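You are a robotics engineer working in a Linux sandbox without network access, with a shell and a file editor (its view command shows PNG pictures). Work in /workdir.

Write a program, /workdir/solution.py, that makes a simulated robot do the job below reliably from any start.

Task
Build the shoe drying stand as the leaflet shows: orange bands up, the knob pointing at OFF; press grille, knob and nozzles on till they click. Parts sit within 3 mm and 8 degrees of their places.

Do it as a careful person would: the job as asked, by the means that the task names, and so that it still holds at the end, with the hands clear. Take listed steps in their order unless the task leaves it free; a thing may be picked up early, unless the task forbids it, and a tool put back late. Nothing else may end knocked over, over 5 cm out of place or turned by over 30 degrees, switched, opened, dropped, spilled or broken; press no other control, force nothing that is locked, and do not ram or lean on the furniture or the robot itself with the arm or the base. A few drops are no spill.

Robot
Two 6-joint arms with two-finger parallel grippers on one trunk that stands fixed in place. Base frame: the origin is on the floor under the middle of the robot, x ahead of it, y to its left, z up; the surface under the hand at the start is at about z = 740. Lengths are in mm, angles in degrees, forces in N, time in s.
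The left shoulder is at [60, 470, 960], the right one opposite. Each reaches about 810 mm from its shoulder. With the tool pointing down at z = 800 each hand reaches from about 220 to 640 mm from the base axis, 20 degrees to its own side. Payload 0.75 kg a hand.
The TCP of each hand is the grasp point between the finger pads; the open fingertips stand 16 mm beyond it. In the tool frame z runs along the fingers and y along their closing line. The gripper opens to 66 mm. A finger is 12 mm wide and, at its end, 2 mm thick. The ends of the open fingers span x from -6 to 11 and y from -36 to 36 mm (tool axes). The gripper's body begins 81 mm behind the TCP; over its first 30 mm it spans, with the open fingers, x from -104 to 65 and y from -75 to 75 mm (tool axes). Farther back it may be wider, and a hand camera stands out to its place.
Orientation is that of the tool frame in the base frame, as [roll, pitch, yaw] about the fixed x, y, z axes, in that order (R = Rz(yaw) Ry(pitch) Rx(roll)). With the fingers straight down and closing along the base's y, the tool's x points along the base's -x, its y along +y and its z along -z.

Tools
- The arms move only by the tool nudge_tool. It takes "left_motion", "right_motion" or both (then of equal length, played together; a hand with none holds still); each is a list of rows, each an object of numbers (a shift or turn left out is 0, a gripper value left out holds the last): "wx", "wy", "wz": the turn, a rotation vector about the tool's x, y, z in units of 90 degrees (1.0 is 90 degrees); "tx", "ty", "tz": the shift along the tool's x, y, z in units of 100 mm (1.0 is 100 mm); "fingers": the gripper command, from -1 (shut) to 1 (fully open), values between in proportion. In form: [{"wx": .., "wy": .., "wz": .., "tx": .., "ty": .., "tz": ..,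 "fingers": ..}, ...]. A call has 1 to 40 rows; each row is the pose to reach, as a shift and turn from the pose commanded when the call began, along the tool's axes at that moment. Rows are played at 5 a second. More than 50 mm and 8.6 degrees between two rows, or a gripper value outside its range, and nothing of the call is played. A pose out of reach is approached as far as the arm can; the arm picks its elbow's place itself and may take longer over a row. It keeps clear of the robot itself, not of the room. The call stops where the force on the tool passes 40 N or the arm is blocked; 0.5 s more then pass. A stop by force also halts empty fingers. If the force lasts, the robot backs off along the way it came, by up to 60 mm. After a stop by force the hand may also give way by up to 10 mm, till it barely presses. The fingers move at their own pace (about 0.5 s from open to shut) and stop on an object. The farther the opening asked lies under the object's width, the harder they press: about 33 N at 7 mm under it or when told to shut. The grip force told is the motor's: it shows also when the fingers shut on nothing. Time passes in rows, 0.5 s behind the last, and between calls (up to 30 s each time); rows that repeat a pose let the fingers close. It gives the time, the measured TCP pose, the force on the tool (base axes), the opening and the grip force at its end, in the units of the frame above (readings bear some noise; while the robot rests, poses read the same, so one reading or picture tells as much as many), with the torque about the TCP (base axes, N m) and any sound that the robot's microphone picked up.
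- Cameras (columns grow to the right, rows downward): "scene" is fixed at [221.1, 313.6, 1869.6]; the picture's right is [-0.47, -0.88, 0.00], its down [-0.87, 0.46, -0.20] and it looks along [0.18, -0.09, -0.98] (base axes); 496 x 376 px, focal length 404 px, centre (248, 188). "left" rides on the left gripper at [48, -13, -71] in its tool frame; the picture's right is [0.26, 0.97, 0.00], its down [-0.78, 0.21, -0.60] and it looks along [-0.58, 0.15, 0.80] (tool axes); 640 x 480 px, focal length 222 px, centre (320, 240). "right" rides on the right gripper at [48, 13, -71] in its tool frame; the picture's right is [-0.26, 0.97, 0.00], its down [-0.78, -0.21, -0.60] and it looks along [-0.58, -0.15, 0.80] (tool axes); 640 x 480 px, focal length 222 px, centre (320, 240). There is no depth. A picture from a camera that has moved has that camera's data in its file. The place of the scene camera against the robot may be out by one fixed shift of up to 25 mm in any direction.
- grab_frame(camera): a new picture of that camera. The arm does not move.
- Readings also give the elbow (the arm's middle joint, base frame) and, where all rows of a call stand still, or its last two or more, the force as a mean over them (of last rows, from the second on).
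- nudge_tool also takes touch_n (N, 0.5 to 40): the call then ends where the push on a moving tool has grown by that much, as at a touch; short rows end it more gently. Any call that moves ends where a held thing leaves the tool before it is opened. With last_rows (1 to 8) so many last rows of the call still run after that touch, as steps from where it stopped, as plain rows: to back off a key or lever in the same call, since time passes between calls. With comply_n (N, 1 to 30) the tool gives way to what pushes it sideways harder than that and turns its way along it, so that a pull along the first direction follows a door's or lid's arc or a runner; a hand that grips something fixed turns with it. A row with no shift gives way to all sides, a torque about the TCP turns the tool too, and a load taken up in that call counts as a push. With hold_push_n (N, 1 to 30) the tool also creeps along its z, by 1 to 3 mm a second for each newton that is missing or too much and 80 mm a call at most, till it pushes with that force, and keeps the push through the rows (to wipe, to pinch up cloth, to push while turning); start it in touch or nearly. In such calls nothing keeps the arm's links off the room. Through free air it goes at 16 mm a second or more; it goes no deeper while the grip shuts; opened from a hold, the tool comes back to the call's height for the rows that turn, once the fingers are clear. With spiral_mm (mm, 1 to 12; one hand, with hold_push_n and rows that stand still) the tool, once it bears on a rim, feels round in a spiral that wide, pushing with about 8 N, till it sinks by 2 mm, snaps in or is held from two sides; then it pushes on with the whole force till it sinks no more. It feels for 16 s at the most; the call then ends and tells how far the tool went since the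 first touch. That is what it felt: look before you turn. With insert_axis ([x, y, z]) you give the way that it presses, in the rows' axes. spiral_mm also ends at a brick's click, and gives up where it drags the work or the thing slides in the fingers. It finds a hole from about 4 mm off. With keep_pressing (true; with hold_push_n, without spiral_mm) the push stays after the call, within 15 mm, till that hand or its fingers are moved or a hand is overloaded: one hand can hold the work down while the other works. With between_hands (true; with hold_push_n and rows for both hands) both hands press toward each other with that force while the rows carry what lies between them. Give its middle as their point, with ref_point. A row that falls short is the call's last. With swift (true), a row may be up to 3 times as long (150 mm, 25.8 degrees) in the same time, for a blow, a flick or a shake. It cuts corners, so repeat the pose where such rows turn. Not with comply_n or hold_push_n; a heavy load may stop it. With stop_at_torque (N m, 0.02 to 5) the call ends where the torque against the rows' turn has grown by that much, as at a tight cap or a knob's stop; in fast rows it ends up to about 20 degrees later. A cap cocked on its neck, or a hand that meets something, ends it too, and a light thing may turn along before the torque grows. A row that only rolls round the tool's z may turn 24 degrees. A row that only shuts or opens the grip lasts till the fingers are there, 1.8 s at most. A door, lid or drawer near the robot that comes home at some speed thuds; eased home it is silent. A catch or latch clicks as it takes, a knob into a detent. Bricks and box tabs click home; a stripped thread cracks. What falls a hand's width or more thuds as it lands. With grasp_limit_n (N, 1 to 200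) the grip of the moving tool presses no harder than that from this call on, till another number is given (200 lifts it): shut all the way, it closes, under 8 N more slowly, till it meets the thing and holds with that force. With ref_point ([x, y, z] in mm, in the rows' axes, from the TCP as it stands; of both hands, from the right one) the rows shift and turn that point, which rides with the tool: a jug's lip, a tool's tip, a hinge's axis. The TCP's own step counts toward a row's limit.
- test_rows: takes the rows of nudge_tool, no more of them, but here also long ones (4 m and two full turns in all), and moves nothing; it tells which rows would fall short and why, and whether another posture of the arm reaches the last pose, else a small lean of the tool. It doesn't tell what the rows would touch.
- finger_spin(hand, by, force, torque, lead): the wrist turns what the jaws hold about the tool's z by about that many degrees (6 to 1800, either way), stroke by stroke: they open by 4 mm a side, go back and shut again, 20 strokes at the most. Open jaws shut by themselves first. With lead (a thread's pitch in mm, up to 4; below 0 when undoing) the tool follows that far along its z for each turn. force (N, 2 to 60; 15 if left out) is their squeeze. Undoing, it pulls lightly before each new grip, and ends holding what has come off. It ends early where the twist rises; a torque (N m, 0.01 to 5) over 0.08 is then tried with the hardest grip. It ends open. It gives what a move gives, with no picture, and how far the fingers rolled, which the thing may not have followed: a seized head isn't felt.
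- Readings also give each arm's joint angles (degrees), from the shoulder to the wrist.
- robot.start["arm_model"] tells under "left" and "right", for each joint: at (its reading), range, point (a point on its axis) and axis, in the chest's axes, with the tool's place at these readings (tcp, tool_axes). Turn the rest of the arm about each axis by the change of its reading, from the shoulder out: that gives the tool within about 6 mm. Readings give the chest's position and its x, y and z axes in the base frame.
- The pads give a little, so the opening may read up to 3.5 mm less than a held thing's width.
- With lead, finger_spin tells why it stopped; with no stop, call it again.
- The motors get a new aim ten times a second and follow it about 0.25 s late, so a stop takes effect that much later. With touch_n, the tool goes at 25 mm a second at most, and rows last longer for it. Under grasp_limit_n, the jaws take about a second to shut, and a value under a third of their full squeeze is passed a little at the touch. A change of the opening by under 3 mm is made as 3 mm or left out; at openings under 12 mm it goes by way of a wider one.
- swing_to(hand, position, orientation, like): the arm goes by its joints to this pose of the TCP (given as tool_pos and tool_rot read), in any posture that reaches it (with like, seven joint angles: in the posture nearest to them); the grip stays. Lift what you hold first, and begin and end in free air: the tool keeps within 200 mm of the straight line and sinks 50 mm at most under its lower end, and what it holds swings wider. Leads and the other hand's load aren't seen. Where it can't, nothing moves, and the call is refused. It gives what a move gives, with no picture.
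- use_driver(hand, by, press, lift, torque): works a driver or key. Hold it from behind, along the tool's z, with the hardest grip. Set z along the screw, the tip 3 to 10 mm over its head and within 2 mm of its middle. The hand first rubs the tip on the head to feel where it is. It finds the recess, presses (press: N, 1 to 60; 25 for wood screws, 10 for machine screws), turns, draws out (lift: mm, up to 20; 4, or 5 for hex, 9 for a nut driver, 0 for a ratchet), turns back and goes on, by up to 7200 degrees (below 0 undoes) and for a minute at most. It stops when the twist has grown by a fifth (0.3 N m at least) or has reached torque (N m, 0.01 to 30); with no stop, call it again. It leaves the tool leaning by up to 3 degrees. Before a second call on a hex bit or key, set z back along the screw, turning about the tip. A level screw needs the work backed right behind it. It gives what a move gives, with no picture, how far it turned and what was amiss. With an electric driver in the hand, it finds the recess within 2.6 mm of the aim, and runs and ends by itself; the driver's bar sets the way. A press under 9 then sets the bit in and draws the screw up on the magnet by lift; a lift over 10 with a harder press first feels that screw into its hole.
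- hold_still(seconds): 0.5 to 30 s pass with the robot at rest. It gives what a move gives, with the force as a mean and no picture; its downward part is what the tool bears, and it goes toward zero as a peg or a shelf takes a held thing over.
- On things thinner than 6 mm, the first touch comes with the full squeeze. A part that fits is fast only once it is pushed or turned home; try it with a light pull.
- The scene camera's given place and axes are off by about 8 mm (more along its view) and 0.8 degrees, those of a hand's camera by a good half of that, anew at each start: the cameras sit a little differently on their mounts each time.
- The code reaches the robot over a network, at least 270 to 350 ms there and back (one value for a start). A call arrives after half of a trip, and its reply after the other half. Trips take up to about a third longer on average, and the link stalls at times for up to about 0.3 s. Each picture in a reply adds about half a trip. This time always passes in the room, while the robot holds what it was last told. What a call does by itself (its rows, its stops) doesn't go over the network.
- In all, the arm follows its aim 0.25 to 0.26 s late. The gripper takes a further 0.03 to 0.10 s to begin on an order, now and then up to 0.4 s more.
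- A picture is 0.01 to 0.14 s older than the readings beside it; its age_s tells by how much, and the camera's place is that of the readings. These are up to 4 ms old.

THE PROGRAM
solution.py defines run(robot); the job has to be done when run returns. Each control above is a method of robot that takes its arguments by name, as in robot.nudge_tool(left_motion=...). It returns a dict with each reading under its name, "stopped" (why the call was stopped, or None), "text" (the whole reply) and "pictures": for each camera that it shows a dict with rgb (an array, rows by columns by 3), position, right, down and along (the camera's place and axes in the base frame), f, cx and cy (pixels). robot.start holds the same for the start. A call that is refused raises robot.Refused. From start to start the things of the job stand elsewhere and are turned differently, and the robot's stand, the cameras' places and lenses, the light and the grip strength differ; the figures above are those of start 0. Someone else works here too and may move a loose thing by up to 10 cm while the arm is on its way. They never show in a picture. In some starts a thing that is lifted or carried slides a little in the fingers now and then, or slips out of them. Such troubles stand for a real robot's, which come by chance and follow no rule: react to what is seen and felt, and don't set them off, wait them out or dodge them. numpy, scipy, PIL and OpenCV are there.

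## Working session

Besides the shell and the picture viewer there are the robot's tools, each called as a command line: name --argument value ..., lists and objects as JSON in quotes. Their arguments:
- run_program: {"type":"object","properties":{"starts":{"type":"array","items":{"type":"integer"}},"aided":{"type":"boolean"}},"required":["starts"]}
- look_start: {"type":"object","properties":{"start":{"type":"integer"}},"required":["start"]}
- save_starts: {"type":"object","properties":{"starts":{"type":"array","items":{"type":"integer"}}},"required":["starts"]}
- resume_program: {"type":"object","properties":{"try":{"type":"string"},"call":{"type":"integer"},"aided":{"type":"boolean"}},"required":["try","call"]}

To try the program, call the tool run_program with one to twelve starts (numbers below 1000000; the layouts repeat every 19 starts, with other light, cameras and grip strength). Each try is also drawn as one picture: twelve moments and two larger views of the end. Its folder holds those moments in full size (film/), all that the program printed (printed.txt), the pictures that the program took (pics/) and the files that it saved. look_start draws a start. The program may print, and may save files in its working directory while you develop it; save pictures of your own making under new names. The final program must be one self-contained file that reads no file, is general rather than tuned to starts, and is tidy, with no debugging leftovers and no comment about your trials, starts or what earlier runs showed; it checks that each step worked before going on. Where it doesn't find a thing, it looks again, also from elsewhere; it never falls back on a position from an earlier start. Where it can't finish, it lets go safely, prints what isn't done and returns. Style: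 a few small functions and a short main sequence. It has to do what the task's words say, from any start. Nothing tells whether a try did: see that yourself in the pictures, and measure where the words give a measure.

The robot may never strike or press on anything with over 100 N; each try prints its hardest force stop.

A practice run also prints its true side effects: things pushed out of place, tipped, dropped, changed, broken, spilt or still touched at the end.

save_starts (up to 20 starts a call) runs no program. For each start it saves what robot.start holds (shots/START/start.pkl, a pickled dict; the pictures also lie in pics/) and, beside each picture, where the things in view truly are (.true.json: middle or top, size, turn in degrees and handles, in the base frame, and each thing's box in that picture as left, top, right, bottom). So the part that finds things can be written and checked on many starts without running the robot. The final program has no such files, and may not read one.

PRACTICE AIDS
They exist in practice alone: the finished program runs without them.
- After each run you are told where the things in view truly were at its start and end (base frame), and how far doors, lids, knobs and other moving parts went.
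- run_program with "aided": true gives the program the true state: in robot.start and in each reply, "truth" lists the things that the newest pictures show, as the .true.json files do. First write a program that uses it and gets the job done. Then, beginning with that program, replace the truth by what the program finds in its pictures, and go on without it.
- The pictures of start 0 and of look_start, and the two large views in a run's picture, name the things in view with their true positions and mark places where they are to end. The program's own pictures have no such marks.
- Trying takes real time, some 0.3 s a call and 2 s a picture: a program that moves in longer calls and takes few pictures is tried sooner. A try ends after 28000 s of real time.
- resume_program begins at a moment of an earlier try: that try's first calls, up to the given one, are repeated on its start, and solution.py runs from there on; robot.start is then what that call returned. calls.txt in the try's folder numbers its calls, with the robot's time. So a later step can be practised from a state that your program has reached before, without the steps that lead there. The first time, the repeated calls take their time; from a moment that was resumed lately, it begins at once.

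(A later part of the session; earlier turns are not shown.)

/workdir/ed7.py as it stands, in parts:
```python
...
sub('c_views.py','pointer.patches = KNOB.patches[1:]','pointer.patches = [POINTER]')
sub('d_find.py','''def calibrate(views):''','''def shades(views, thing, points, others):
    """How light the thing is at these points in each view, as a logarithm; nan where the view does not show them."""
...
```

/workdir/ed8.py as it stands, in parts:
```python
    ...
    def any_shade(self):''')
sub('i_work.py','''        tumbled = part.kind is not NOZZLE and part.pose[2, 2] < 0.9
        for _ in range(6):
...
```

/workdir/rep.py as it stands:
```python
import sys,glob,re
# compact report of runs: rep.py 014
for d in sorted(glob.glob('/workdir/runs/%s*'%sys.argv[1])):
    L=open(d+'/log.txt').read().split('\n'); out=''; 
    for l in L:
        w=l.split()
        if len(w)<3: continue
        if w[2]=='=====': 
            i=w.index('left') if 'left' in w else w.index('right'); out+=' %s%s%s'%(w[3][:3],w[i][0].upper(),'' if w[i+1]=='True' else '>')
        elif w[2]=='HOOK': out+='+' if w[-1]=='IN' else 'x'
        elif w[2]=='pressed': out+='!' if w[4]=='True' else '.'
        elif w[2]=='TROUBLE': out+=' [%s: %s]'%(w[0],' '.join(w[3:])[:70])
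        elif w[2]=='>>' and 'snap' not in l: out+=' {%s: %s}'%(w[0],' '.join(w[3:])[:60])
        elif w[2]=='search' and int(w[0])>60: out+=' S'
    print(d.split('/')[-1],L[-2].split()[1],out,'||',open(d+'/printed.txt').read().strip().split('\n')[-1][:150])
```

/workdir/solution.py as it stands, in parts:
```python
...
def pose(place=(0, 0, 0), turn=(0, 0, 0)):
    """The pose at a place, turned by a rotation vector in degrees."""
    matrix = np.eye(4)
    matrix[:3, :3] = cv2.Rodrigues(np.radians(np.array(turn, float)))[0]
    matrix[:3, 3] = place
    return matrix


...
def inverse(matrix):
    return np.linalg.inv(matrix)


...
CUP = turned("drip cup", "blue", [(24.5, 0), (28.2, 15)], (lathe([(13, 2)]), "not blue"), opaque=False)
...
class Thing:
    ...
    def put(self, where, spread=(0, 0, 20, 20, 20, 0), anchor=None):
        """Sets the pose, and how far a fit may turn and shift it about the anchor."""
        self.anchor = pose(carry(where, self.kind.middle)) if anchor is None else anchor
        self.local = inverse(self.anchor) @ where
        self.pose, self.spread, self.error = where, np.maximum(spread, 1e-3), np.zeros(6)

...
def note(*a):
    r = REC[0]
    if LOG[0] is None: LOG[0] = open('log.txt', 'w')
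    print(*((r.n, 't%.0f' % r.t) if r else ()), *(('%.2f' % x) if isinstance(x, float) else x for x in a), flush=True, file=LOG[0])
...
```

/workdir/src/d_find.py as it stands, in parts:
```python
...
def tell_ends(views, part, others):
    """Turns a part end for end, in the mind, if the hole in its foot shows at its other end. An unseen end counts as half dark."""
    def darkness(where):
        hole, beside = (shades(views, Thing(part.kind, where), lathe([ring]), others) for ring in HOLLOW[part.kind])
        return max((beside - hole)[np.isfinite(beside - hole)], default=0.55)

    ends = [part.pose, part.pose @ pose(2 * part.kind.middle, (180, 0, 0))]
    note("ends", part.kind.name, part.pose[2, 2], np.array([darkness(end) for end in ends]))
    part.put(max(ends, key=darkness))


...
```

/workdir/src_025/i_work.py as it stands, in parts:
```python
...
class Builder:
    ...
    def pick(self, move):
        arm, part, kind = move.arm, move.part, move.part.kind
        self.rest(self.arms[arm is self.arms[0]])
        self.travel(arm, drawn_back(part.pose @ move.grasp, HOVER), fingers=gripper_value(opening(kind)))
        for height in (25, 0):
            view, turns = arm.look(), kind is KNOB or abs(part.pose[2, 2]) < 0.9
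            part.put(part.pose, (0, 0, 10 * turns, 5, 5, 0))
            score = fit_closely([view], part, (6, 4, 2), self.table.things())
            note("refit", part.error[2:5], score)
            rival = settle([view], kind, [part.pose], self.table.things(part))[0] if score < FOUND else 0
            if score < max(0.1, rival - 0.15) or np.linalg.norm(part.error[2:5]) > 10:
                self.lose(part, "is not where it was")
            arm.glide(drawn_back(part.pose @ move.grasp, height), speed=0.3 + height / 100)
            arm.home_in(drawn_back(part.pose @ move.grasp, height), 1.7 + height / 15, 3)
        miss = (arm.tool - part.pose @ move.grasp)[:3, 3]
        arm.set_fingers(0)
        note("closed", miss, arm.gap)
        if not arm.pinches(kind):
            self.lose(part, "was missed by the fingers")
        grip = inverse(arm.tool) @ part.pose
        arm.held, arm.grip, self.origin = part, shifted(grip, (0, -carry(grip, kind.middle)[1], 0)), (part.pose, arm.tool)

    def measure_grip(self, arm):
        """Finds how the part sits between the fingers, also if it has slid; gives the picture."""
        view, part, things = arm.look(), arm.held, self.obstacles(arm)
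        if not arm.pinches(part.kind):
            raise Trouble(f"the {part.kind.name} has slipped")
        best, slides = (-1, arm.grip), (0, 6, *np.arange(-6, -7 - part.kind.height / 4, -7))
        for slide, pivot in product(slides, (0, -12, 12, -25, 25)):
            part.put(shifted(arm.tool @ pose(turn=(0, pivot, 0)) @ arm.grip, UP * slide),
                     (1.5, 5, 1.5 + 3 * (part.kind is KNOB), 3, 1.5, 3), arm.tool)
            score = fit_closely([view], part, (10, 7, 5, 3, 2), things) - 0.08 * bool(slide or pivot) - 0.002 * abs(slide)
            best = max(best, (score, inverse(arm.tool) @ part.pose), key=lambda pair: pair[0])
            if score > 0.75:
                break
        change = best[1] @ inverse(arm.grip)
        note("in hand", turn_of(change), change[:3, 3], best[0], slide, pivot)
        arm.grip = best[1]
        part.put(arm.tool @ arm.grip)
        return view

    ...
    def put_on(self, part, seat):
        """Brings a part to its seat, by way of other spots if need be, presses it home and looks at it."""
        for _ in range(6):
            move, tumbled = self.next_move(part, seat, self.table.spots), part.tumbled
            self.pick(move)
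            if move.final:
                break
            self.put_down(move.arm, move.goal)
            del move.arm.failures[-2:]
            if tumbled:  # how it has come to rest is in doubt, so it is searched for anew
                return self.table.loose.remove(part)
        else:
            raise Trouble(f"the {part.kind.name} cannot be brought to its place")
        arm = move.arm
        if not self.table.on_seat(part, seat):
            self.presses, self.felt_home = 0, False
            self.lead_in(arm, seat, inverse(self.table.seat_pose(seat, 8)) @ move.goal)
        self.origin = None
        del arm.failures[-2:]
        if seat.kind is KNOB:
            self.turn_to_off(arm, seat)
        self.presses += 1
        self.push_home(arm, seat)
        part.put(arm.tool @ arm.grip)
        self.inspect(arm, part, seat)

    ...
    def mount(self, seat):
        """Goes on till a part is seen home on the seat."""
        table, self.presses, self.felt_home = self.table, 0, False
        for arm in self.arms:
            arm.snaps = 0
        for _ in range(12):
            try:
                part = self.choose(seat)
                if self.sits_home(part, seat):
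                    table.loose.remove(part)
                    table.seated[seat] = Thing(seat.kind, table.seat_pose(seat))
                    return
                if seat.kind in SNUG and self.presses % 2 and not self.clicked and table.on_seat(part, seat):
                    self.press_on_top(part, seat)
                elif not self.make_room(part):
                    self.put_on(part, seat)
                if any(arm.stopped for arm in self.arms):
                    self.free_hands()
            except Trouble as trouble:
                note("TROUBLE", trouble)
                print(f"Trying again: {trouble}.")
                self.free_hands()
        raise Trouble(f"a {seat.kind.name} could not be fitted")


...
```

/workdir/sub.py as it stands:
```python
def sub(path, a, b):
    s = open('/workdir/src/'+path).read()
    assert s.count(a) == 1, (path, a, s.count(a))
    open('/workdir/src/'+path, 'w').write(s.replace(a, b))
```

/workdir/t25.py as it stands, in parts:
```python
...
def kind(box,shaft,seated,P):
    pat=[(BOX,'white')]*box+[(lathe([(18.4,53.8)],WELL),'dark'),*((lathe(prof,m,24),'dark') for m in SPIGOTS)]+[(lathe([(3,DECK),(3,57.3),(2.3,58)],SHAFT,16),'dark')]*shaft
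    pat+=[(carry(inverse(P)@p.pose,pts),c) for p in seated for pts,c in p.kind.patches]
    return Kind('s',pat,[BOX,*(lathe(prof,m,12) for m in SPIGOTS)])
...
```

run_program --starts '[3,4,18,17]'

```text
start 3: the program ran to its end; ended at 1405 s after 488 calls; force stops 0; side effects: none; picture: runs/025_start3/film.png
truly, at the start (base frame, mm): drying stand base middle [563.0, 275.0, 778.0], turned -90.0 degrees; drip cup middle [327.0, 554.0, 747.0], turned 0.0 degrees; short air tube middle [704.0, 162.0, 782.0], turned 125.0 degrees; cedar insert middle [698.0, 477.0, 755.0], turned 73.0 degrees; drip cup middle [555.0, -112.0, 747.0], turned -119.0 degrees; short air tube middle [681.0, 286.0, 782.0], turned -42.0 degrees; cedar insert middle [400.0, 521.0, 755.0], turned -106.0 degrees; drip cup middle [479.0, 540.0, 747.0], turned -140.0 degrees; long air tube middle [497.0, -6.0, 805.0], turned -10.0 degrees; cedar insert middle [392.0, -198.0, 755.0], turned -120.0 degrees; drip cup middle [376.0, -23.0, 747.0], turned 178.0 degrees; long air tube middle [566.0, 543.0, 805.0], turned 11.0 degrees; cedar insert middle [350.0, 143.0, 755.0], turned -136.0 degrees; air filter middle [444.0, 107.0, 749.0], turned -73.0 degrees; air nozzle middle [368.0, 724.0, 761.0], turned 27.0 degrees; air nozzle middle [546.0, 731.0, 761.0], turned 98.0 degrees
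truly, at the end (base frame, mm): drying stand base middle [563.0, 275.0, 778.0], turned -90.0 degrees; drip cup middle [594.0, 407.0, 793.0], turned 21.0 degrees; short air tube middle [704.0, 162.0, 782.0], turned 125.0 degrees; cedar insert middle [698.0, 477.0, 755.0], turned 73.0 degrees; drip cup middle [595.0, 230.0, 793.0], turned 140.0 degrees; short air tube middle [681.0, 286.0, 782.0], turned -42.0 degrees; cedar insert middle [400.0, 521.0, 755.0], turned -106.0 degrees; drip cup middle [594.0, 319.0, 793.0], turned -166.0 degrees; long air tube middle [497.0, -6.0, 805.0], turned -10.0 degrees; cedar insert middle [392.0, -198.0, 755.0], turned -120.0 degrees; drip cup middle [595.0, 143.0, 793.0], turned -158.0 degrees; long air tube middle [566.0, 543.0, 805.0], turned 11.0 degrees; cedar insert middle [350.0, 143.0, 755.0], turned -136.0 degrees; air filter middle [444.0, 107.0, 749.0], turned -73.0 degrees; air nozzle middle [368.0, 724.0, 761.0], turned 27.0 degrees; air nozzle middle [546.0, 731.0, 761.0], turned 98.0 degrees

start 4: the program ran to its end; ended at 1168 s after 411 calls; force stops 0; side effects: none; picture: runs/025_start4/film.png
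truly, at the start (base frame, mm): drying stand base middle [582.0, 221.0, 778.0], turned 74.0 degrees; drip cup middle [410.0, 322.0, 747.0], turned 13.0 degrees; short air tube middle [496.0, -79.0, 782.0], turned -39.0 degrees; cedar insert middle [581.0, 570.0, 755.0], turned 108.0 degrees; drip cup middle [321.0, -31.0, 747.0], turned -97.0 degrees; short air tube middle [306.0, 558.0, 782.0], turned 167.0 degrees; cedar insert middle [383.0, 510.0, 755.0], turned 72.0 degrees; drip cup middle [448.0, 674.0, 747.0], turned -97.0 degrees; long air tube middle [552.0, -184.0, 805.0], turned -28.0 degrees; cedar insert middle [563.0, -33.0, 755.0], turned 178.0 degrees; drip cup middle [413.0, -213.0, 747.0], turned -172.0 degrees; long air tube middle [654.0, 471.0, 805.0], turned 74.0 degrees; cedar insert middle [409.0, -9.0, 755.0], turned -38.0 degrees; air filter middle [389.0, 47.0, 749.0], turned -167.0 degrees; air nozzle middle [654.0, 573.0, 761.0], turned -139.0 degrees; air nozzle middle [354.0, 747.0, 761.0], turned -178.0 degrees
truly, at the end (base frame, mm): drying stand base middle [581.0, 221.0, 778.0], turned 74.0 degrees; drip cup middle [562.0, 273.0, 793.0], turned 39.0 degrees; short air tube middle [496.0, -79.0, 782.0], turned -39.0 degrees; cedar insert middle [581.0, 570.0, 755.0], turned 108.0 degrees; drip cup middle [539.0, 187.0, 793.0], turned -64.0 degrees; short air tube middle [306.0, 558.0, 782.0], turned 167.0 degrees; cedar insert middle [383.0, 510.0, 755.0], turned 72.0 degrees; drip cup middle [586.0, 357.0, 793.0], turned -118.0 degrees; long air tube middle [552.0, -184.0, 805.0], turned -28.0 degrees; cedar insert middle [563.0, -33.0, 755.0], turned 178.0 degrees; drip cup middle [515.0, 103.0, 793.0], turned 109.0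 degrees; long air tube middle [654.0, 471.0, 805.0], turned 74.0 degrees; cedar insert middle [409.0, -9.0, 755.0], turned -38.0 degrees; air filter middle [389.0, 47.0, 749.0], turned -167.0 degrees; air nozzle middle [654.0, 573.0, 761.0], turned -139.0 degrees; air nozzle middle [354.0, 747.0, 761.0], turned -178.0 degrees

start 18: the program ran to its end; ended at 2718 s after 944 calls; force stops 0; side effects: none; picture: runs/025_start18/film.png
truly, at the start (base frame, mm): drying stand base middle [547.0, 79.0, 778.0], turned -92.0 degrees; drip cup middle [325.0, 571.0, 747.0], turned -37.0 degrees; short air tube middle [653.0, -149.0, 782.0], turned -5.0 degrees; cedar insert middle [301.0, 336.0, 755.0], turned -78.0 degrees; drip cup middle [391.0, 190.0, 747.0], turned 132.0 degrees; short air tube middle [559.0, 510.0, 782.0], turned -20.0 degrees; cedar insert middle [482.0, 280.0, 755.0], turned 179.0 degrees; drip cup middle [367.0, 413.0, 747.0], turned -36.0 degrees; long air tube middle [337.0, -137.0, 805.0], turned -43.0 degrees; cedar insert middle [569.0, -126.0, 755.0], turned 83.0 degrees; drip cup middle [431.0, -241.0, 747.0], turned 3.0 degrees; long air tube middle [635.0, 408.0, 805.0], turned 128.0 degrees; cedar insert middle [337.0, -323.0, 755.0], turned 115.0 degrees; air filter middle [308.0, 24.0, 749.0], turned 3.0 degrees; air nozzle middle [535.0, 651.0, 761.0], turned -25.0 degrees; air nozzle middle [545.0, 337.0, 761.0], turned -95.0 degrees
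truly, at the end (base frame, mm): drying stand base middle [547.0, 79.0, 778.0], turned -92.0 degrees; drip cup middle [584.0, 209.0, 793.0], turned 171.0 degrees; short air tube middle [653.0, -149.0, 782.0], turned -5.0 degrees; cedar insert middle [301.0, 336.0, 755.0], turned -78.0 degrees; drip cup middle [577.0, 34.0, 793.0], turned 93.0 degrees; short air tube middle [559.0, 510.0, 782.0], turned -20.0 degrees; cedar insert middle [482.0, 280.0, 755.0], turned 179.0 degrees; drip cup middle [581.0, 122.0, 793.0], turned -149.0 degrees; long air tube middle [337.0, -137.0, 805.0], turned -43.0 degrees; cedar insert middle [569.0, -126.0, 755.0], turned 83.0 degrees; drip cup middle [574.0, -55.0, 793.0], turned -56.0 degrees; long air tube middle [635.0, 408.0, 805.0], turned 128.0 degrees; cedar insert middle [337.0, -323.0, 755.0], turned 115.0 degrees; air filter middle [308.0, 24.0, 749.0], turned 3.0 degrees; air nozzle middle [535.0, 651.0, 761.0], turned -25.0 degrees; air nozzle middle [545.0, 337.0, 761.0], turned -95.0 degrees
Trying again: the knob is not where it was.
Trying again: the knob is not where it was.
Trying again: the knob was missed by the fingers.
FAILED a knob could not be fitted

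start 17: the program ran to its end; ended at 1938 s after 643 calls; force stops 0; side effects: none; picture: runs/025_start17/film.png
truly, at the start (base frame, mm): drying stand base middle [513.0, 175.0, 778.0], turned -90.0 degrees; drip cup middle [287.0, 560.0, 747.0], turned 154.0 degrees; short air tube middle [651.0, 75.0, 782.0], turned -30.0 degrees; cedar insert middle [490.0, 459.0, 755.0], turned 112.0 degrees; drip cup middle [300.0, -88.0, 747.0], turned 45.0 degrees; short air tube middle [654.0, 531.0, 782.0], turned -141.0 degrees; cedar insert middle [298.0, 342.0, 755.0], turned -133.0 degrees; drip cup middle [409.0, 450.0, 747.0], turned 175.0 degrees; long air tube middle [603.0, -228.0, 805.0], turned -166.0 degrees; cedar insert middle [353.0, 219.0, 755.0], turned -51.0 degrees; drip cup middle [338.0, -196.0, 747.0], turned 127.0 degrees; long air tube middle [386.0, 347.0, 805.0], turned 89.0 degrees; cedar insert middle [390.0, 3.0, 755.0], turned -3.0 degrees; air filter middle [374.0, 157.0, 749.0], turned -78.0 degrees; air nozzle middle [387.0, 582.0, 761.0], turned 38.0 degrees; air nozzle middle [547.0, 544.0, 761.0], turned 159.0 degrees
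truly, at the end (base frame, mm): drying stand base middle [513.0, 175.0, 778.0], turned -90.0 degrees; drip cup middle [546.0, 307.0, 793.0], turned -158.0 degrees; short air tube middle [651.0, 75.0, 782.0], turned -30.0 degrees; cedar insert middle [489.0, 472.0, 755.0], turned 99.0 degrees; drip cup middle [545.0, 130.0, 793.0], turned 35.0 degrees; short air tube middle [654.0, 531.0, 782.0], turned -141.0 degrees; cedar insert middle [298.0, 342.0, 755.0], turned -133.0 degrees; drip cup middle [544.0, 219.0, 793.0], turned 37.0 degrees; long air tube middle [603.0, -228.0, 805.0], turned -166.0 degrees; cedar insert middle [353.0, 219.0, 755.0], turned -51.0 degrees; drip cup middle [545.0, 43.0, 793.0], turned 47.0 degrees; long air tube middle [386.0, 347.0, 805.0], turned 89.0 degrees; cedar insert middle [390.0, 3.0, 755.0], turned -3.0 degrees; air filter middle [374.0, 157.0, 749.0], turned -78.0 degrees; air nozzle middle [387.0, 582.0, 761.0], turned 38.0 degrees; air nozzle middle [547.0, 544.0, 761.0], turned 159.0 degrees
Trying again: the knob was missed by the fingers.
```

```bash
cd /workdir; python rep.py 025 | cut -c1-700; for k in 3 4 17; do echo == $k; grep "OVERTURN\|=====\|TROUBLE" runs/025_start$k/log.txt | grep -v "inf \|True" | head -22 | cut -c1-100; done; echo == 18;  grep -v ">>\|base again\| stand \|on seat\|best turn\|ends grille\|inf " runs/025_start18/log.txt | sed -n '22,125p' | cut -c1-120
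```

```text
025_start17 t1928  S S S S griL> S griL> S griL+.! knoR> S knoL [328: the knob was missed by the fingers] S knoR> S knoL+! driL+. driL+. driL> S driL> S driL+. driR+. || Trying again: the knob was missed by the fingers.
025_start18 t2709  S S S griL> S griL+.! knoR> S knoR> [260: the knob is not where it was] S knoR> S knoR> S knoR> [432: the knob is not where it was] S knoR [491: the knob was missed by the fingers] S knoR> S knoR> S knoR> S knoR> S knoR+......! driL+. driL+. driL+. driR> S driR+. || FAILED a knob could not be fitted
025_start3 t1394  S S S griL> S griL> S griL+.! knoL> S knoL+.! driL+. driL+. driR> S driR> driL+. driL+. || 
025_start4 t1162  [62: the knob is not where it was] S S S griL> S griL> S griL+...! knoL+.! driR> S driL+. driL+. driL+. driL+. || 
== 3
47 t123 OVERTURN drip cup 56.10 [354.06 -51.44 797.02]
57 t179 OVERTURN knob 10.67 [358.    57.13 797.44]
69 t229 OVERTURN grille 28.39 [484.25 628.36 799.96]
125 t385 ===== grille left False 23.65 45.00 45.00
185 t569 ===== grille left False 2.68 48.00 42.00
260 t794 ===== knob left False 7.21 34.32 57.00
374 t1094 ===== drip cup right False 25.55 36.00 54.00
433 t1258 ===== drip cup right False 1.89 21.00 21.00
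== 4
47 t124 OVERTURN drip cup 54.80 [ 306.06 -158.18  797.02]
59 t180 OVERTURN knob 0.96 [586.54 701.34 770.  ]
62 t205 TROUBLE the knob is not where it was
66 t212 OVERTURN grille 0.88 [580.   719.78 770.  ]
121 t368 ===== grille left False 23.64 45.00 45.00
179 t549 ===== grille left False 3.00 45.00 45.00
279 t821 ===== drip cup right False 25.96 20.00 70.00
== 17
47 t124 OVERTURN drip cup 54.67 [494.   386.16 797.02]
58 t187 OVERTURN knob 5.26 [501.48 -58.27 797.44]
70 t239 OVERTURN grille 31.27 [464.   532.89 799.96]
128 t407 ===== grille left False 23.72 45.00 45.00
186 t592 ===== grille left False 2.66 42.00 48.00
261 t828 ===== knob right False 23.69 45.00 45.00
328 t1031 TROUBLE the knob was missed by the fingers
377 t1162 ===== knob right False 3.32 45.00 45.00
490 t1478 ===== drip cup left False 26.08 45.00 45.00
549 t1652 ===== drip cup left False 9.17 42.96 48.00
== 18
124 t382 search knob [0.65 0.56 0.48] 0
124 t382 search grille [0.79 0.52 0.48 0.46 0.42 0.39 0.37] 0
124 t382 ends knob -0.00 [ 0.65 -0.03]
124 t382 ===== grille left False 2.80 45.00 45.00
127 t415 refit [ 0.5  -0.18  0.07] 0.81
129 t418 refit [-0.65 -0.24 -0.06] 0.78
131 t422 closed [ 0.68 -0.89 -0.57] 49.40
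133 t430 in hand [ 0.66  1.71 -0.34] [ 0.3   0.18 -1.07] 0.84 0 0
137 t438 rests [-0.34 -0.07  0.  ] 0.74
182 t560 search grille [0.89 0.85 0.55 0.49 0.42 0.39 0.39] 0
182 t560 ends knob -0.00 [0.27 0.55]
182 t560 ===== grille left True 0.25 0.00 0.00
185 t584 refit [-0.    0.12  0.12] 0.67
187 t587 refit [-0.   -0.1  -0.15] 0.68
189 t591 closed [-0.3  -0.41 -0.59] 50.50
189 t591 tilt 0 2.74 3.26
191 t597 in hand [-0.45  0.25  0.29] [-0.72 -0.23  1.01] 0.81 0 0
194 t605 HOOK grille 0 [4.  0.  7.6] [-0.5  0.2 -0.5] [ 0.5  0.4 -7.1] IN
195 t606 down 1.38
197 t610 pressed 16 False 1.28
199 t614 pressed 22 True -0.21
202 t617 ===== knob right False 14.58 0.00 0.00
205 t641 refit [ 0.53 -0.32  0.08] 0.63
207 t644 refit [ 0.86 -0.28  0.2 ] 0.66
210 t649 closed [-0.4  -0.25 -1.13] 26.50
212 t656 in hand [-0.76 -0.64  0.14] [-0.96 -0.03  0.68] 0.52 -6.00 25
216 t662 rests [-0.09 -0.44  0.  ] 0.61
258 t784 search knob [0.65 0.62 0.49] 0
258 t784 ends knob 0.00 [0.55 0.1 ]
258 t784 ===== knob right False 4.53 33.00 57.00
260 t804 refit [-15.38  -0.11  -0.54] 0.66
260 t804 TROUBLE the knob is not where it was
310 t938 search knob [0.68 0.61 0.45] 0
310 t938 ends knob 0.00 [-0.04  0.05]
310 t938 ===== knob right False 3.72 45.00 45.00
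312 t958 refit [-2.32  0.28 -2.29] 0.60
314 t961 refit [ 2.06  0.02 -0.24] 0.54
319 t969 closed [1.07 0.03 1.4 ] 25.60
321 t976 in hand [-1.73  1.32  3.24] [-1.26  0.39  1.21] 0.36 -6.00 25
325 t984 rests [-0.35  0.51  0.  ] 0.44
371 t1111 search knob [0.73 0.68 0.63] 0
371 t1111 ends knob -1.00 [1.58 0.55]
371 t1111 ===== knob right False 23.88 45.00 45.00
373 t1133 refit [ 0.24 -0.44  0.42] 0.66
375 t1136 refit [-0.17 -0.26  0.25] 0.74
378 t1141 closed [0.71 0.6  0.62] 25.50
380 t1148 in hand [-0.21 -0.92  0.62] [ 0.94 -0.01 -2.5 ] 0.47 -6.00 25
384 t1155 rests [-3.51  1.    0.  ] 0.69
430 t1283 search knob [0.67 0.64 0.5 ] 0
430 t1283 ends knob 0.00 [-0.05  0.03]
430 t1283 ===== knob right False 3.31 45.00 45.00
432 t1298 refit [0. 0. 0.] 0.00
432 t1298 TROUBLE the knob is not where it was
482 t1430 search knob [0.66 0.66 0.52] 0
482 t1430 ends knob 1.00 [ 0.55 -0.  ]
482 t1430 ===== knob right True 0.67 30.00 30.00
484 t1446 refit [ 2.19 -0.51 -0.27] 0.40
486 t1449 refit [ 1.87 -0.1  -0.38] 0.35
491 t1457 closed [-0.77 -1.   -1.2 ] 31.40
491 t1457 TROUBLE the knob was missed by the fingers
537 t1585 search knob [0.71 0.59 0.49 0.11 0.  ] 0
537 t1585 ends knob 0.00 [0.03 0.16]
537 t1585 ===== knob right False 15.15 0.00 0.00
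539 t1608 refit [-0.21  0.3  -0.02] 0.65
541 t1611 refit [-1.03  0.2  -0.21] 0.73
543 t1615 closed [-0.94  0.78 -0.96] 26.20
545 t1620 in hand [-0.    2.24  0.01] [0.34 0.05 0.26] 0.67 -6.00 25
549 t1627 rests [-0.2  -0.35  0.  ] 0.65
595 t1756 search knob [0.64 0.56 0.52] 0
595 t1756 ends knob 0.00 [-0.09 -0.03]
595 t1756 ===== knob right False 3.94 45.00 45.00
597 t1779 refit [ 3.56  1.34 -1.17] 0.54
599 t1781 refit [0.2  0.23 0.04] 0.51
602 t1786 closed [-0.51 -0.42 -1.43] 26.50
604 t1793 in hand [ 7.36 -0.36 -7.12] [ 0.03  1.34 -0.13] 0.37 -6.00 25
608 t1801 rests [-0.74 -0.19  0.  ] 0.51
654 t1927 search knob [0.7  0.64 0.59] 0
654 t1927 ends knob -1.00 [1.76 0.55]
654 t1927 ===== knob right False 24.34 45.00 45.00
656 t1950 refit [ 0.13 -0.32  0.05] 0.67
658 t1952 refit [-1.09 -0.49  0.04] 0.76
662 t1959 closed [0.   0.2  0.97] 25.90
664 t1965 in hand [0.06 0.28 0.94] [ 1.08  0.59 -3.48] 0.46 -6.00 25
668 t1973 rests [2.84 1.61 0.  ] 0.77
714 t2101 search knob [0.65 0.61 0.47] 0
714 t2101 ends knob -0.00 [ 0.2  -0.02]
714 t2101 ===== knob right False 4.05 45.00 45.00
716 t2123 refit [-0.15 -0.43 -0.05] 0.58
718 t2126 refit [ 1.29 -0.13 -0.18] 0.49
723 t2133 closed [ 0.28 -0.69 -0.49] 26.50
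725 t2140 in hand [ 0.14 -3.18 -1.45] [ 0.32  0.07 -0.48] 0.42 -6.00 25
729 t2148 rests [0.94 0.57 0.  ] 0.52
775 t2273 search knob [0.88 0.58 0.53] 0
775 t2273 ends knob 1.00 [0.55 0.01]
775 t2273 ===== knob right True 0.99 21.00 21.00
777 t2287 refit [-1.09  0.19 -0.42] 0.76
779 t2290 refit [-2.15 -0.2  -0.48] 0.79
782 t2295 closed [ 0.08 -1.46  0.23] 26.40
782 t2295 tilt -20 0.98 10.07
784 t2302 in hand [-0.59  0.3  -0.4 ] [-1.45  0.44 -1.2 ] 0.67 -6.00 25
787 t2312 HOOK knob 0 [ 4.4 -0.1  8.5] [ 0.6 -0.3 -2.7] [ 0.9 -0.4 -6.2] IN
788 t2312 in hand [0.24 3.35 0.32] [ 0.23  0.46 -0.47] 0.68 -6.00 25
788 t2312 knob off by 0.12
789 t2314 down 1.94
```

```bash
cd /workdir && cat > ed9.py <<'E'
from sub import sub
sub('i_work.py','''            if tumbled:  # how it has come to rest is in doubt, so it is searched for anew
''','''            if tumbled and (part.kind is CUP or not part.tumbled):  # which way it now stands is in doubt: search anew
''')
sub('i_work.py','for _ in range(12):\n            try:','for _ in range(16):\n            try:')
sub('d_find.py','''    ends = [part.pose, part.pose @ pose(2 * part.kind.middle, (180, 0, 0))]
    note("ends", part.kind.name, part.pose[2, 2], np.array([darkness(end) for end in ends]))
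    part.put(max(ends, key=darkness))''','''    other_way = part.pose @ pose(2 * part.kind.middle, (180, 0, 0))
    note("ends", part.kind.name, part.pose[2, 2], darkness(part.pose), darkness(other_way))
    if darkness(other_way) > darkness(part.pose) + 0.15:
        part.put(other_way)''')
sub('i_work.py','''        miss = (arm.tool - part.pose @ move.grasp)[:3, 3]
''','''        miss = (arm.tool - part.pose @ move.grasp)[:3, 3]  # dev
''')
sub('i_work.py','''        change = best[1] @ inverse(arm.grip)
''','''        change = best[1] @ inverse(arm.grip)  # dev
''')
E
python ed9.py
cat > mkfinal.py <<'E'
# builds the final solution.py from src/ (no logging) and checks it
import glob,ast,re,sys,collections
out=sys.argv[1] if len(sys.argv)>1 else 'solution.py'
text='\n\n\n'.join(open(f).read().strip('\n') for f in sorted(glob.glob('/workdir/src/*.py')))+'\n'
text=''.join(l for l in text.splitlines(True) if not l.lstrip().startswith('note(') and not l.rstrip().endswith('# dev'))
open(out,'w').write(text); tree=ast.parse(text)
words=collections.Counter(re.findall(r'[A-Za-z_]\w*',text))
loads=collections.Counter(n.id for n in ast.walk(tree) if isinstance(n,ast.Name) and isinstance(n.ctx,ast.Load))
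attrs=collections.Counter(n.attr for n in ast.walk(tree) if isinstance(n,ast.Attribute) and isinstance(n.ctx,ast.Load))
for n in ast.walk(tree):
    if isinstance(n,(ast.FunctionDef,ast.ClassDef)) and not loads[n.name] and not attrs[n.name] and n.name not in('run','__init__'): print('unused',n.name)
    if isinstance(n,ast.alias) and not loads[n.asname or n.name]: print('unused import',n.name)
    if isinstance(n,ast.Attribute) and isinstance(n.ctx,ast.Store) and not attrs[n.attr]: print('unused attr',n.attr)
    if isinstance(n,ast.FunctionDef):
        L={m.id for m in ast.walk(n) if isinstance(m,ast.Name) and isinstance(m.ctx,ast.Load)}
        S={m.id for m in ast.walk(n) if isinstance(m,ast.Name) and isinstance(m.ctx,ast.Store)}|{a.arg for a in n.args.args}
        if S-L-{'_','self'}: print('unused local',n.name,S-L-{'_','self'})
        if n.end_lineno-n.lineno>24: print('long function',n.name,n.end_lineno-n.lineno+1)
for n in tree.body:
    if isinstance(n,ast.Assign):
        for m in ast.walk(n):
            if isinstance(m,ast.Name) and isinstance(m.ctx,ast.Store) and m.id.isupper() and not loads[m.id]: print('unused const',m.id)
print(len(text.splitlines()),'lines; note' ,words['note'],'open',loads['open'],'; over 120:',sum(len(l)>120 for l in text.splitlines()),'longest',max(map(len,text.splitlines())))
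E
python mkfinal.py /tmp/final.py; bash mk.sh dev/full.py; rm -rf src_026; cp -r src src_026
```

```text
unused local hold_costs {'cost'}
1557 lines; note 0 open 0 ; over 120: 54 longest 155
```

run_program --starts '[37,38,39,47,48,50,42,43]'

```text
start 37: the program ran to its end; ended at 1135 s after 450 calls; force stops 0; side effects: none; picture: runs/026_start37/film.png
truly, at the start (base frame, mm): drying stand base middle [547.0, 79.0, 778.0], turned -92.0 degrees; drip cup middle [325.0, 571.0, 747.0], turned -37.0 degrees; short air tube middle [653.0, -148.0, 782.0], turned -5.0 degrees; cedar insert middle [301.0, 336.0, 755.0], turned -78.0 degrees; drip cup middle [391.0, 191.0, 747.0], turned 132.0 degrees; short air tube middle [559.0, 510.0, 782.0], turned -20.0 degrees; cedar insert middle [482.0, 280.0, 755.0], turned 179.0 degrees; drip cup middle [367.0, 413.0, 747.0], turned -36.0 degrees; long air tube middle [337.0, -137.0, 805.0], turned -43.0 degrees; cedar insert middle [570.0, -126.0, 755.0], turned 83.0 degrees; drip cup middle [431.0, -241.0, 747.0], turned 4.0 degrees; long air tube middle [635.0, 408.0, 805.0], turned 128.0 degrees; cedar insert middle [337.0, -323.0, 755.0], turned 115.0 degrees; air filter middle [308.0, 24.0, 749.0], turned 3.0 degrees; air nozzle middle [535.0, 651.0, 761.0], turned -25.0 degrees; air nozzle middle [545.0, 337.0, 761.0], turned -95.0 degrees
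truly, at the end (base frame, mm): drying stand base middle [547.0, 79.0, 778.0], turned -92.0 degrees; drip cup middle [584.0, 210.0, 793.0], turned 173.0 degrees; short air tube middle [581.0, 122.0, 832.0], turned -81.0 degrees; drip cup middle [577.0, 34.0, 793.0], turned 83.0 degrees; short air tube middle [584.0, 210.0, 832.0], turned -172.0 degrees; drip cup middle [580.0, 122.0, 793.0], turned -142.0 degrees; long air tube middle [574.0, -54.0, 855.0], turned -1.0 degrees; cedar insert middle [577.0, 34.0, 919.0], turned 152.0 degrees; drip cup middle [573.0, -54.0, 793.0], turned -138.0 degrees; long air tube middle [577.0, 34.0, 855.0], turned 155.0 degrees; cedar insert middle [573.0, -54.0, 919.0], turned 56.0 degrees; air filter middle [509.0, 169.0, 795.0], turned 149.0 degrees; air nozzle middle [584.0, 209.0, 886.0], turned 88.0 degrees; air nozzle middle [581.0, 122.0, 885.0], turned -162.0 degrees; air nozzle middle [578.0, 34.0, 931.0], turned -164.0 degrees; air nozzle middle [574.0, -54.0, 931.0], turned 170.0 degrees
The stand is built.

start 38: the program ran to its end; ended at 1086 s after 432 calls; force stops 0; side effects: none; picture: runs/026_start38/film.png
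truly, at the start (base frame, mm): drying stand base middle [464.0, 270.0, 778.0], turned -91.0 degrees; drip cup middle [362.0, 513.0, 747.0], turned -163.0 degrees; short air tube middle [328.0, 55.0, 782.0], turned -122.0 degrees; cedar insert middle [317.0, 586.0, 755.0], turned -146.0 degrees; drip cup middle [264.0, -45.0, 747.0], turned 151.0 degrees; short air tube middle [461.0, 715.0, 782.0], turned -129.0 degrees; cedar insert middle [578.0, 652.0, 755.0], turned -171.0 degrees; drip cup middle [267.0, 683.0, 747.0], turned -121.0 degrees; long air tube middle [427.0, -91.0, 805.0], turned 32.0 degrees; cedar insert middle [331.0, 346.0, 755.0], turned 2.0 degrees; drip cup middle [274.0, -132.0, 747.0], turned 106.0 degrees; long air tube middle [297.0, 418.0, 805.0], turned -107.0 degrees; cedar insert middle [608.0, -75.0, 755.0], turned 172.0 degrees; air filter middle [600.0, 79.0, 749.0], turned -178.0 degrees; air nozzle middle [342.0, 739.0, 761.0], turned 91.0 degrees; air nozzle middle [481.0, 612.0, 761.0], turned 152.0 degrees
truly, at the end (base frame, mm): drying stand base middle [464.0, 270.0, 778.0], turned -91.0 degrees; drip cup middle [497.0, 314.0, 793.0], turned 69.0 degrees; short air tube middle [497.0, 314.0, 832.0], turned 41.0 degrees; drip cup middle [495.0, 226.0, 793.0], turned 74.0 degrees; short air tube middle [498.0, 402.0, 832.0], turned 51.0 degrees; drip cup middle [498.0, 402.0, 793.0], turned 87.0 degrees; long air tube middle [494.0, 138.0, 855.0], turned 117.0 degrees; drip cup middle [494.0, 138.0, 793.0], turned -127.0 degrees; long air tube middle [496.0, 226.0, 855.0], turned -169.0 degrees; cedar insert middle [494.0, 137.0, 919.0], turned 36.0 degrees; air filter middle [427.0, 360.0, 795.0], turned 142.0 degrees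; air nozzle middle [498.0, 402.0, 885.0], turned 88.0 degrees; air nozzle middle [497.0, 314.0, 885.0], turned -164.0 degrees; air nozzle middle [496.0, 225.0, 931.0], turned 69.0 degrees; air nozzle middle [494.0, 139.0, 931.0], turned -101.0 degrees; filter grille middle [426.0, 359.0, 798.0], turned -67.0 degrees
The stand is built.

start 39: the program ran to its end; ended at 1307 s after 515 calls; force stops 0; side effects: none; picture: runs/026_start39/film.png
truly, at the start (base frame, mm): drying stand base middle [525.0, 140.0, 778.0], turned -89.0 degrees; drip cup middle [334.0, 626.0, 747.0], turned -149.0 degrees; short air tube middle [674.0, 64.0, 782.0], turned 48.0 degrees; cedar insert middle [406.0, 352.0, 755.0], turned 61.0 degrees; drip cup middle [559.0, -155.0, 747.0], turned -91.0 degrees; short air tube middle [550.0, 355.0, 782.0], turned 125.0 degrees; cedar insert middle [407.0, 106.0, 755.0], turned -161.0 degrees; drip cup middle [327.0, 236.0, 747.0], turned -109.0 degrees; long air tube middle [294.0, -112.0, 805.0], turned 98.0 degrees; cedar insert middle [336.0, 3.0, 755.0], turned -63.0 degrees; drip cup middle [327.0, -185.0, 747.0], turned 28.0 degrees; long air tube middle [552.0, 443.0, 805.0], turned -166.0 degrees; cedar insert middle [497.0, -237.0, 755.0], turned 123.0 degrees; air filter middle [300.0, 79.0, 749.0], turned 102.0 degrees; air nozzle middle [468.0, 421.0, 761.0], turned -148.0 degrees; air nozzle middle [536.0, 516.0, 761.0], turned -131.0 degrees
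truly, at the end (base frame, mm): drying stand base middle [525.0, 140.0, 778.0], turned -89.0 degrees; drip cup middle [553.0, 272.0, 793.0], turned 169.0 degrees; short air tube middle [556.0, 184.0, 832.0], turned 142.0 degrees; drip cup middle [557.0, 97.0, 793.0], turned -158.0 degrees; short air tube middle [554.0, 272.0, 832.0], turned -107.0 degrees; drip cup middle [555.0, 185.0, 793.0], turned -51.0 degrees; long air tube middle [560.0, 9.0, 855.0], turned 167.0 degrees; cedar insert middle [557.0, 96.0, 919.0], turned -28.0 degrees; drip cup middle [559.0, 8.0, 793.0], turned -60.0 degrees; long air tube middle [558.0, 97.0, 855.0], turned -96.0 degrees; air nozzle middle [556.0, 184.0, 885.0], turned -163.0 degrees; air nozzle middle [554.0, 272.0, 885.0], turned 84.0 degrees; air nozzle middle [561.0, 9.0, 931.0], turned -161.0 degrees; air nozzle middle [559.0, 97.0, 931.0], turned -149.0 degrees; filter grille middle [483.0, 227.0, 798.0], turned -163.0 degrees; timer knob middle [487.0, 51.0, 796.0], turned -89.0 degrees
Trying again: the cedar insert is not where it was.
The stand is built.

start 47: the program crashed; ended at 1012 s after 414 calls; force stops 0; side effects: none; picture: runs/026_start47/film.png
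truly, at the start (base frame, mm): drying stand base middle [513.0, 225.0, 778.0], turned -90.0 degrees; drip cup middle [500.0, 709.0, 747.0], turned -68.0 degrees; short air tube middle [369.0, 69.0, 782.0], turned -6.0 degrees; cedar insert middle [359.0, 549.0, 755.0], turned 108.0 degrees; drip cup middle [438.0, -112.0, 747.0], turned -145.0 degrees; short air tube middle [554.0, 462.0, 782.0], turned 93.0 degrees; cedar insert middle [286.0, 355.0, 755.0], turned 143.0 degrees; drip cup middle [391.0, 460.0, 747.0], turned -128.0 degrees; long air tube middle [440.0, -221.0, 805.0], turned -41.0 degrees; cedar insert middle [380.0, 271.0, 755.0], turned -74.0 degrees; drip cup middle [620.0, -81.0, 747.0], turned 6.0 degrees; long air tube middle [670.0, 592.0, 805.0], turned -74.0 degrees; cedar insert middle [605.0, -208.0, 755.0], turned -54.0 degrees; air filter middle [303.0, 267.0, 749.0], turned -93.0 degrees; air nozzle middle [424.0, 575.0, 761.0], turned -108.0 degrees; air nozzle middle [642.0, 247.0, 761.0], turned -71.0 degrees
truly, at the end (base frame, mm): drying stand base middle [513.0, 225.0, 778.0], turned -90.0 degrees; drip cup middle [545.0, 357.0, 793.0], turned -121.0 degrees; short air tube middle [545.0, 269.0, 832.0], turned 127.0 degrees; drip cup middle [546.0, 93.0, 793.0], turned 134.0 degrees; short air tube middle [545.0, 357.0, 832.0], turned 94.0 degrees; cedar insert middle [546.0, 269.0, 874.0], turned -57.0 degrees; drip cup middle [545.0, 269.0, 793.0], turned -128.0 degrees; long air tube middle [545.0, 93.0, 855.0], turned -88.0 degrees; cedar insert middle [545.0, 181.0, 919.0], turned -37.0 degrees; drip cup middle [546.0, 181.0, 793.0], turned 10.0 degrees; long air tube middle [545.0, 181.0, 855.0], turned -151.0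 degrees; cedar insert middle [544.0, 94.0, 919.0], turned -41.0 degrees; air filter middle [474.0, 312.0, 795.0], turned -33.0 degrees; air nozzle middle [545.0, 357.0, 885.0], turned 90.0 degrees; air nozzle middle [642.0, 247.0, 761.0], turned -71.0 degrees; air nozzle middle [360.0, 160.0, 761.0], turned -83.0 degrees
Traceback (most recent call last):
  File "solution.py", line 1616, in run
    REC[0] = Recorder(robot); main(REC[0])
                              ~~~~^^^^^^^^
  File "solution.py", line 1571, in run
    builder.mount(seat)
    ~~~~~~~~~~~~~^^^^^^
  File "solution.py", line 1556, in mount
    self.put_on(part, seat)
    ~~~~~~~~~~~^^^^^^^^^^^^
  File "solution.py", line 1482, in put_on
    self.pick(move)
    ~~~~~~~~~^^^^^^
  File "solution.py", line 1264, in pick
    view, turns = arm.look(), kind is KNOB or abs(part.pose[2, 2]) < 0.9
                  ~~~~~~~~^^
  File "solution.py", line 828, in look
    return View(self.call(self.robot.grab_frame, camera=self.side)["pictures"][self.side], self.model, self.gap)
  File "solution.py", line 310, in __init__
    self.refresh()
    ~~~~~~~~~~~~^^
  File "solution.py", line 319, in refresh
    cv2.fillConvexPoly(clear, cv2.convexHull(pixels[depth > 3].astype(np.int32)), 0)
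    ~~~~~~~~~~~~~~~~~~^^^^^^^^^^^^^^^^^^^^^^^^^^^^^^^^^^^^^^^^^^^^^^^^^^^^^^^^^^^^^^
cv2.error: OpenCV(4.12.0) /io/opencv/modules/imgproc/src/drawing.cpp:2404: error: (-215:Assertion failed) points.checkVector(2, CV_32S) >= 0 in function 'fillConvexPoly'

start 48: the program ran to its end; ended at 1271 s after 515 calls; force stops 0; side effects: none; picture: runs/026_start48/film.png
truly, at the start (base frame, mm): drying stand base middle [552.0, 261.0, 778.0], turned 85.0 degrees; drip cup middle [360.0, 671.0, 747.0], turned 147.0 degrees; short air tube middle [668.0, -33.0, 782.0], turned -154.0 degrees; cedar insert middle [691.0, 463.0, 755.0], turned -17.0 degrees; drip cup middle [401.0, 97.0, 747.0], turned 79.0 degrees; short air tube middle [683.0, 183.0, 782.0], turned 66.0 degrees; cedar insert middle [606.0, 492.0, 755.0], turned -20.0 degrees; drip cup middle [484.0, 606.0, 747.0], turned 70.0 degrees; long air tube middle [413.0, -101.0, 805.0], turned -53.0 degrees; cedar insert middle [671.0, 120.0, 755.0], turned 7.0 degrees; drip cup middle [415.0, -15.0, 747.0], turned 121.0 degrees; long air tube middle [597.0, 658.0, 805.0], turned 10.0 degrees; cedar insert middle [312.0, -140.0, 755.0], turned 81.0 degrees; air filter middle [343.0, 232.0, 749.0], turned 89.0 degrees; air nozzle middle [692.0, 280.0, 761.0], turned -129.0 degrees; air nozzle middle [574.0, 559.0, 761.0], turned 119.0 degrees
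truly, at the end (base frame, mm): drying stand base middle [551.0, 262.0, 778.0], turned 85.0 degrees; drip cup middle [531.0, 397.0, 793.0], turned -167.0 degrees; short air tube middle [508.0, 133.0, 832.0], turned 175.0 degrees; drip cup middle [515.0, 221.0, 793.0], turned -17.0 degrees; short air tube middle [515.0, 221.0, 832.0], turned 159.0 degrees; drip cup middle [524.0, 308.0, 793.0], turned -103.0 degrees; long air tube middle [524.0, 308.0, 855.0], turned 100.0 degrees; drip cup middle [508.0, 133.0, 793.0], turned 126.0 degrees; long air tube middle [531.0, 397.0, 855.0], turned 157.0 degrees; air filter middle [584.0, 170.0, 795.0], turned 27.0 degrees; air nozzle middle [523.0, 308.0, 930.0], turned -128.0 degrees; air nozzle middle [531.0, 396.0, 930.0], turned 84.0 degrees; air nozzle middle [508.0, 133.0, 886.0], turned -149.0 degrees; air nozzle middle [515.0, 221.0, 885.0], turned -151.0 degrees; filter grille middle [583.0, 171.0, 798.0], turned -7.0 degrees; timer knob middle [599.0, 346.0, 796.0], turned 85.0 degrees
Trying again: the drip cup is not where it was.
The stand is built.

start 50: the program ran to its end; ended at 1685 s after 626 calls; force stops 0; side effects: none; picture: runs/026_start50/film.png
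truly, at the start (base frame, mm): drying stand base middle [550.0, 125.0, 778.0], turned -84.0 degrees; drip cup middle [417.0, 361.0, 747.0], turned 145.0 degrees; short air tube middle [503.0, -308.0, 782.0], turned 29.0 degrees; cedar insert middle [409.0, 103.0, 755.0], turned 118.0 degrees; drip cup middle [421.0, -177.0, 747.0], turned -55.0 degrees; short air tube middle [572.0, 421.0, 782.0], turned -36.0 degrees; cedar insert middle [430.0, 245.0, 755.0], turned 87.0 degrees; drip cup middle [571.0, 495.0, 747.0], turned 19.0 degrees; long air tube middle [569.0, -152.0, 805.0], turned 178.0 degrees; cedar insert middle [615.0, -215.0, 755.0], turned 136.0 degrees; drip cup middle [414.0, -363.0, 747.0], turned -65.0 degrees; long air tube middle [568.0, 343.0, 805.0], turned -15.0 degrees; cedar insert middle [410.0, -16.0, 755.0], turned -93.0 degrees; air filter middle [585.0, -97.0, 749.0], turned -74.0 degrees; air nozzle middle [447.0, 480.0, 761.0], turned 28.0 degrees; air nozzle middle [745.0, 448.0, 761.0], turned -4.0 degrees
truly, at the end (base frame, mm): drying stand base middle [520.0, 132.0, 778.0], turned -75.0 degrees; drip cup middle [539.0, 183.0, 793.0], turned -92.0 degrees; short air tube middle [539.0, 183.0, 832.0], turned -163.0 degrees; drip cup middle [562.0, 97.0, 793.0], turned 118.0 degrees; short air tube middle [518.0, 268.0, 832.0], turned -56.0 degrees; drip cup middle [517.0, 269.0, 793.0], turned -8.0 degrees; long air tube middle [584.0, 13.0, 855.0], turned 177.0 degrees; drip cup middle [583.0, 12.0, 793.0], turned 80.0 degrees; long air tube middle [562.0, 98.0, 855.0], turned 48.0 degrees; cedar insert middle [561.0, 99.0, 919.0], turned -27.0 degrees; air nozzle middle [518.0, 268.0, 886.0], turned 105.0 degrees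; air nozzle middle [539.0, 183.0, 885.0], turned -180.0 degrees; air nozzle middle [563.0, 99.0, 931.0], turned -158.0 degrees; air nozzle middle [584.0, 13.0, 930.0], turned 151.0 degrees; filter grille middle [459.0, 207.0, 798.0], turned 51.0 degrees; timer knob middle [503.0, 37.0, 796.0], turned -76.0 degrees
Trying again: the filter is not where it was.
The stand is built.

start 42: the program ran to its end; ended at 1163 s after 485 calls; force stops 0; side effects: none; picture: runs/026_start42/film.png
truly, at the start (base frame, mm): drying stand base middle [582.0, 221.0, 778.0], turned 74.0 degrees; drip cup middle [410.0, 322.0, 747.0], turned 13.0 degrees; short air tube middle [496.0, -79.0, 782.0], turned -39.0 degrees; cedar insert middle [581.0, 571.0, 755.0], turned 108.0 degrees; drip cup middle [321.0, -31.0, 747.0], turned -97.0 degrees; short air tube middle [306.0, 558.0, 782.0], turned 167.0 degrees; cedar insert middle [383.0, 510.0, 755.0], turned 72.0 degrees; drip cup middle [448.0, 674.0, 747.0], turned -97.0 degrees; long air tube middle [552.0, -184.0, 805.0], turned -28.0 degrees; cedar insert middle [563.0, -32.0, 755.0], turned 178.0 degrees; drip cup middle [413.0, -213.0, 747.0], turned -172.0 degrees; long air tube middle [654.0, 471.0, 805.0], turned 74.0 degrees; cedar insert middle [409.0, -9.0, 755.0], turned -38.0 degrees; air filter middle [389.0, 47.0, 749.0], turned -167.0 degrees; air nozzle middle [654.0, 573.0, 761.0], turned -139.0 degrees; air nozzle middle [354.0, 747.0, 761.0], turned -178.0 degrees
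truly, at the end (base frame, mm): drying stand base middle [582.0, 221.0, 778.0], turned 74.0 degrees; drip cup middle [563.0, 272.0, 793.0], turned 98.0 degrees; short air tube middle [515.0, 103.0, 832.0], turned -82.0 degrees; drip cup middle [540.0, 187.0, 793.0], turned -72.0 degrees; short air tube middle [539.0, 187.0, 832.0], turned -158.0 degrees; drip cup middle [587.0, 357.0, 793.0], turned 164.0 degrees; long air tube middle [563.0, 272.0, 855.0], turned -80.0 degrees; drip cup middle [516.0, 103.0, 793.0], turned 42.0 degrees; long air tube middle [587.0, 357.0, 855.0], turned 6.0 degrees; air nozzle middle [563.0, 272.0, 930.0], turned -137.0 degrees; air nozzle middle [587.0, 357.0, 930.0], turned 126.0 degrees; air nozzle middle [539.0, 187.0, 885.0], turned -158.0 degrees; air nozzle middle [515.0, 104.0, 886.0], turned -103.0 degrees; filter grille middle [596.0, 126.0, 798.0], turned 57.0 degrees; timer knob middle [644.0, 295.0, 796.0], turned 72.0 degrees
The stand is built.

start 43: the program ran to its end; ended at 1127 s after 438 calls; force stops 0; side effects: none; picture: runs/026_start43/film.png
truly, at the start (base frame, mm): drying stand base middle [447.0, 240.0, 778.0], turned 87.0 degrees; drip cup middle [541.0, 509.0, 747.0], turned -165.0 degrees; short air tube middle [597.0, -45.0, 782.0], turned 57.0 degrees; cedar insert middle [564.0, 313.0, 755.0], turned 123.0 degrees; drip cup middle [320.0, -51.0, 747.0], turned -145.0 degrees; short air tube middle [566.0, 259.0, 782.0], turned -131.0 degrees; cedar insert middle [292.0, 454.0, 755.0], turned 26.0 degrees; drip cup middle [449.0, 733.0, 747.0], turned -129.0 degrees; long air tube middle [569.0, -214.0, 805.0], turned -10.0 degrees; cedar insert middle [278.0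, 31.0, 755.0], turned 78.0 degrees; drip cup middle [316.0, -167.0, 747.0], turned 177.0 degrees; long air tube middle [322.0, 307.0, 805.0], turned -103.0 degrees; cedar insert middle [354.0, -249.0, 755.0], turned -32.0 degrees; air filter middle [342.0, 29.0, 749.0], turned -77.0 degrees; air nozzle middle [489.0, 645.0, 761.0], turned 159.0 degrees; air nozzle middle [420.0, 498.0, 761.0], turned -59.0 degrees
truly, at the end (base frame, mm): drying stand base middle [447.0, 240.0, 778.0], turned 87.0 degrees; drip cup middle [417.0, 286.0, 793.0], turned 180.0 degrees; short air tube middle [408.0, 110.0, 832.0], turned 100.0 degrees; drip cup middle [412.0, 198.0, 793.0], turned -138.0 degrees; short air tube middle [413.0, 198.0, 832.0], turned 173.0 degrees; drip cup middle [421.0, 373.0, 793.0], turned 22.0 degrees; long air tube middle [418.0, 285.0, 855.0], turned -142.0 degrees; drip cup middle [409.0, 109.0, 793.0], turned 147.0 degrees; long air tube middle [422.0, 373.0, 855.0], turned -34.0 degrees; air filter middle [482.0, 151.0, 795.0], turned 162.0 degrees; air nozzle middle [421.0, 373.0, 930.0], turned 59.0 degrees; air nozzle middle [418.0, 286.0, 930.0], turned -112.0 degrees; air nozzle middle [409.0, 110.0, 886.0], turned -159.0 degrees; air nozzle middle [413.0, 198.0, 886.0], turned -172.0 degrees; filter grille middle [483.0, 150.0, 798.0], turned -6.0 degrees; timer knob middle [491.0, 326.0, 796.0], turned 87.0 degrees
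The stand is built.
```

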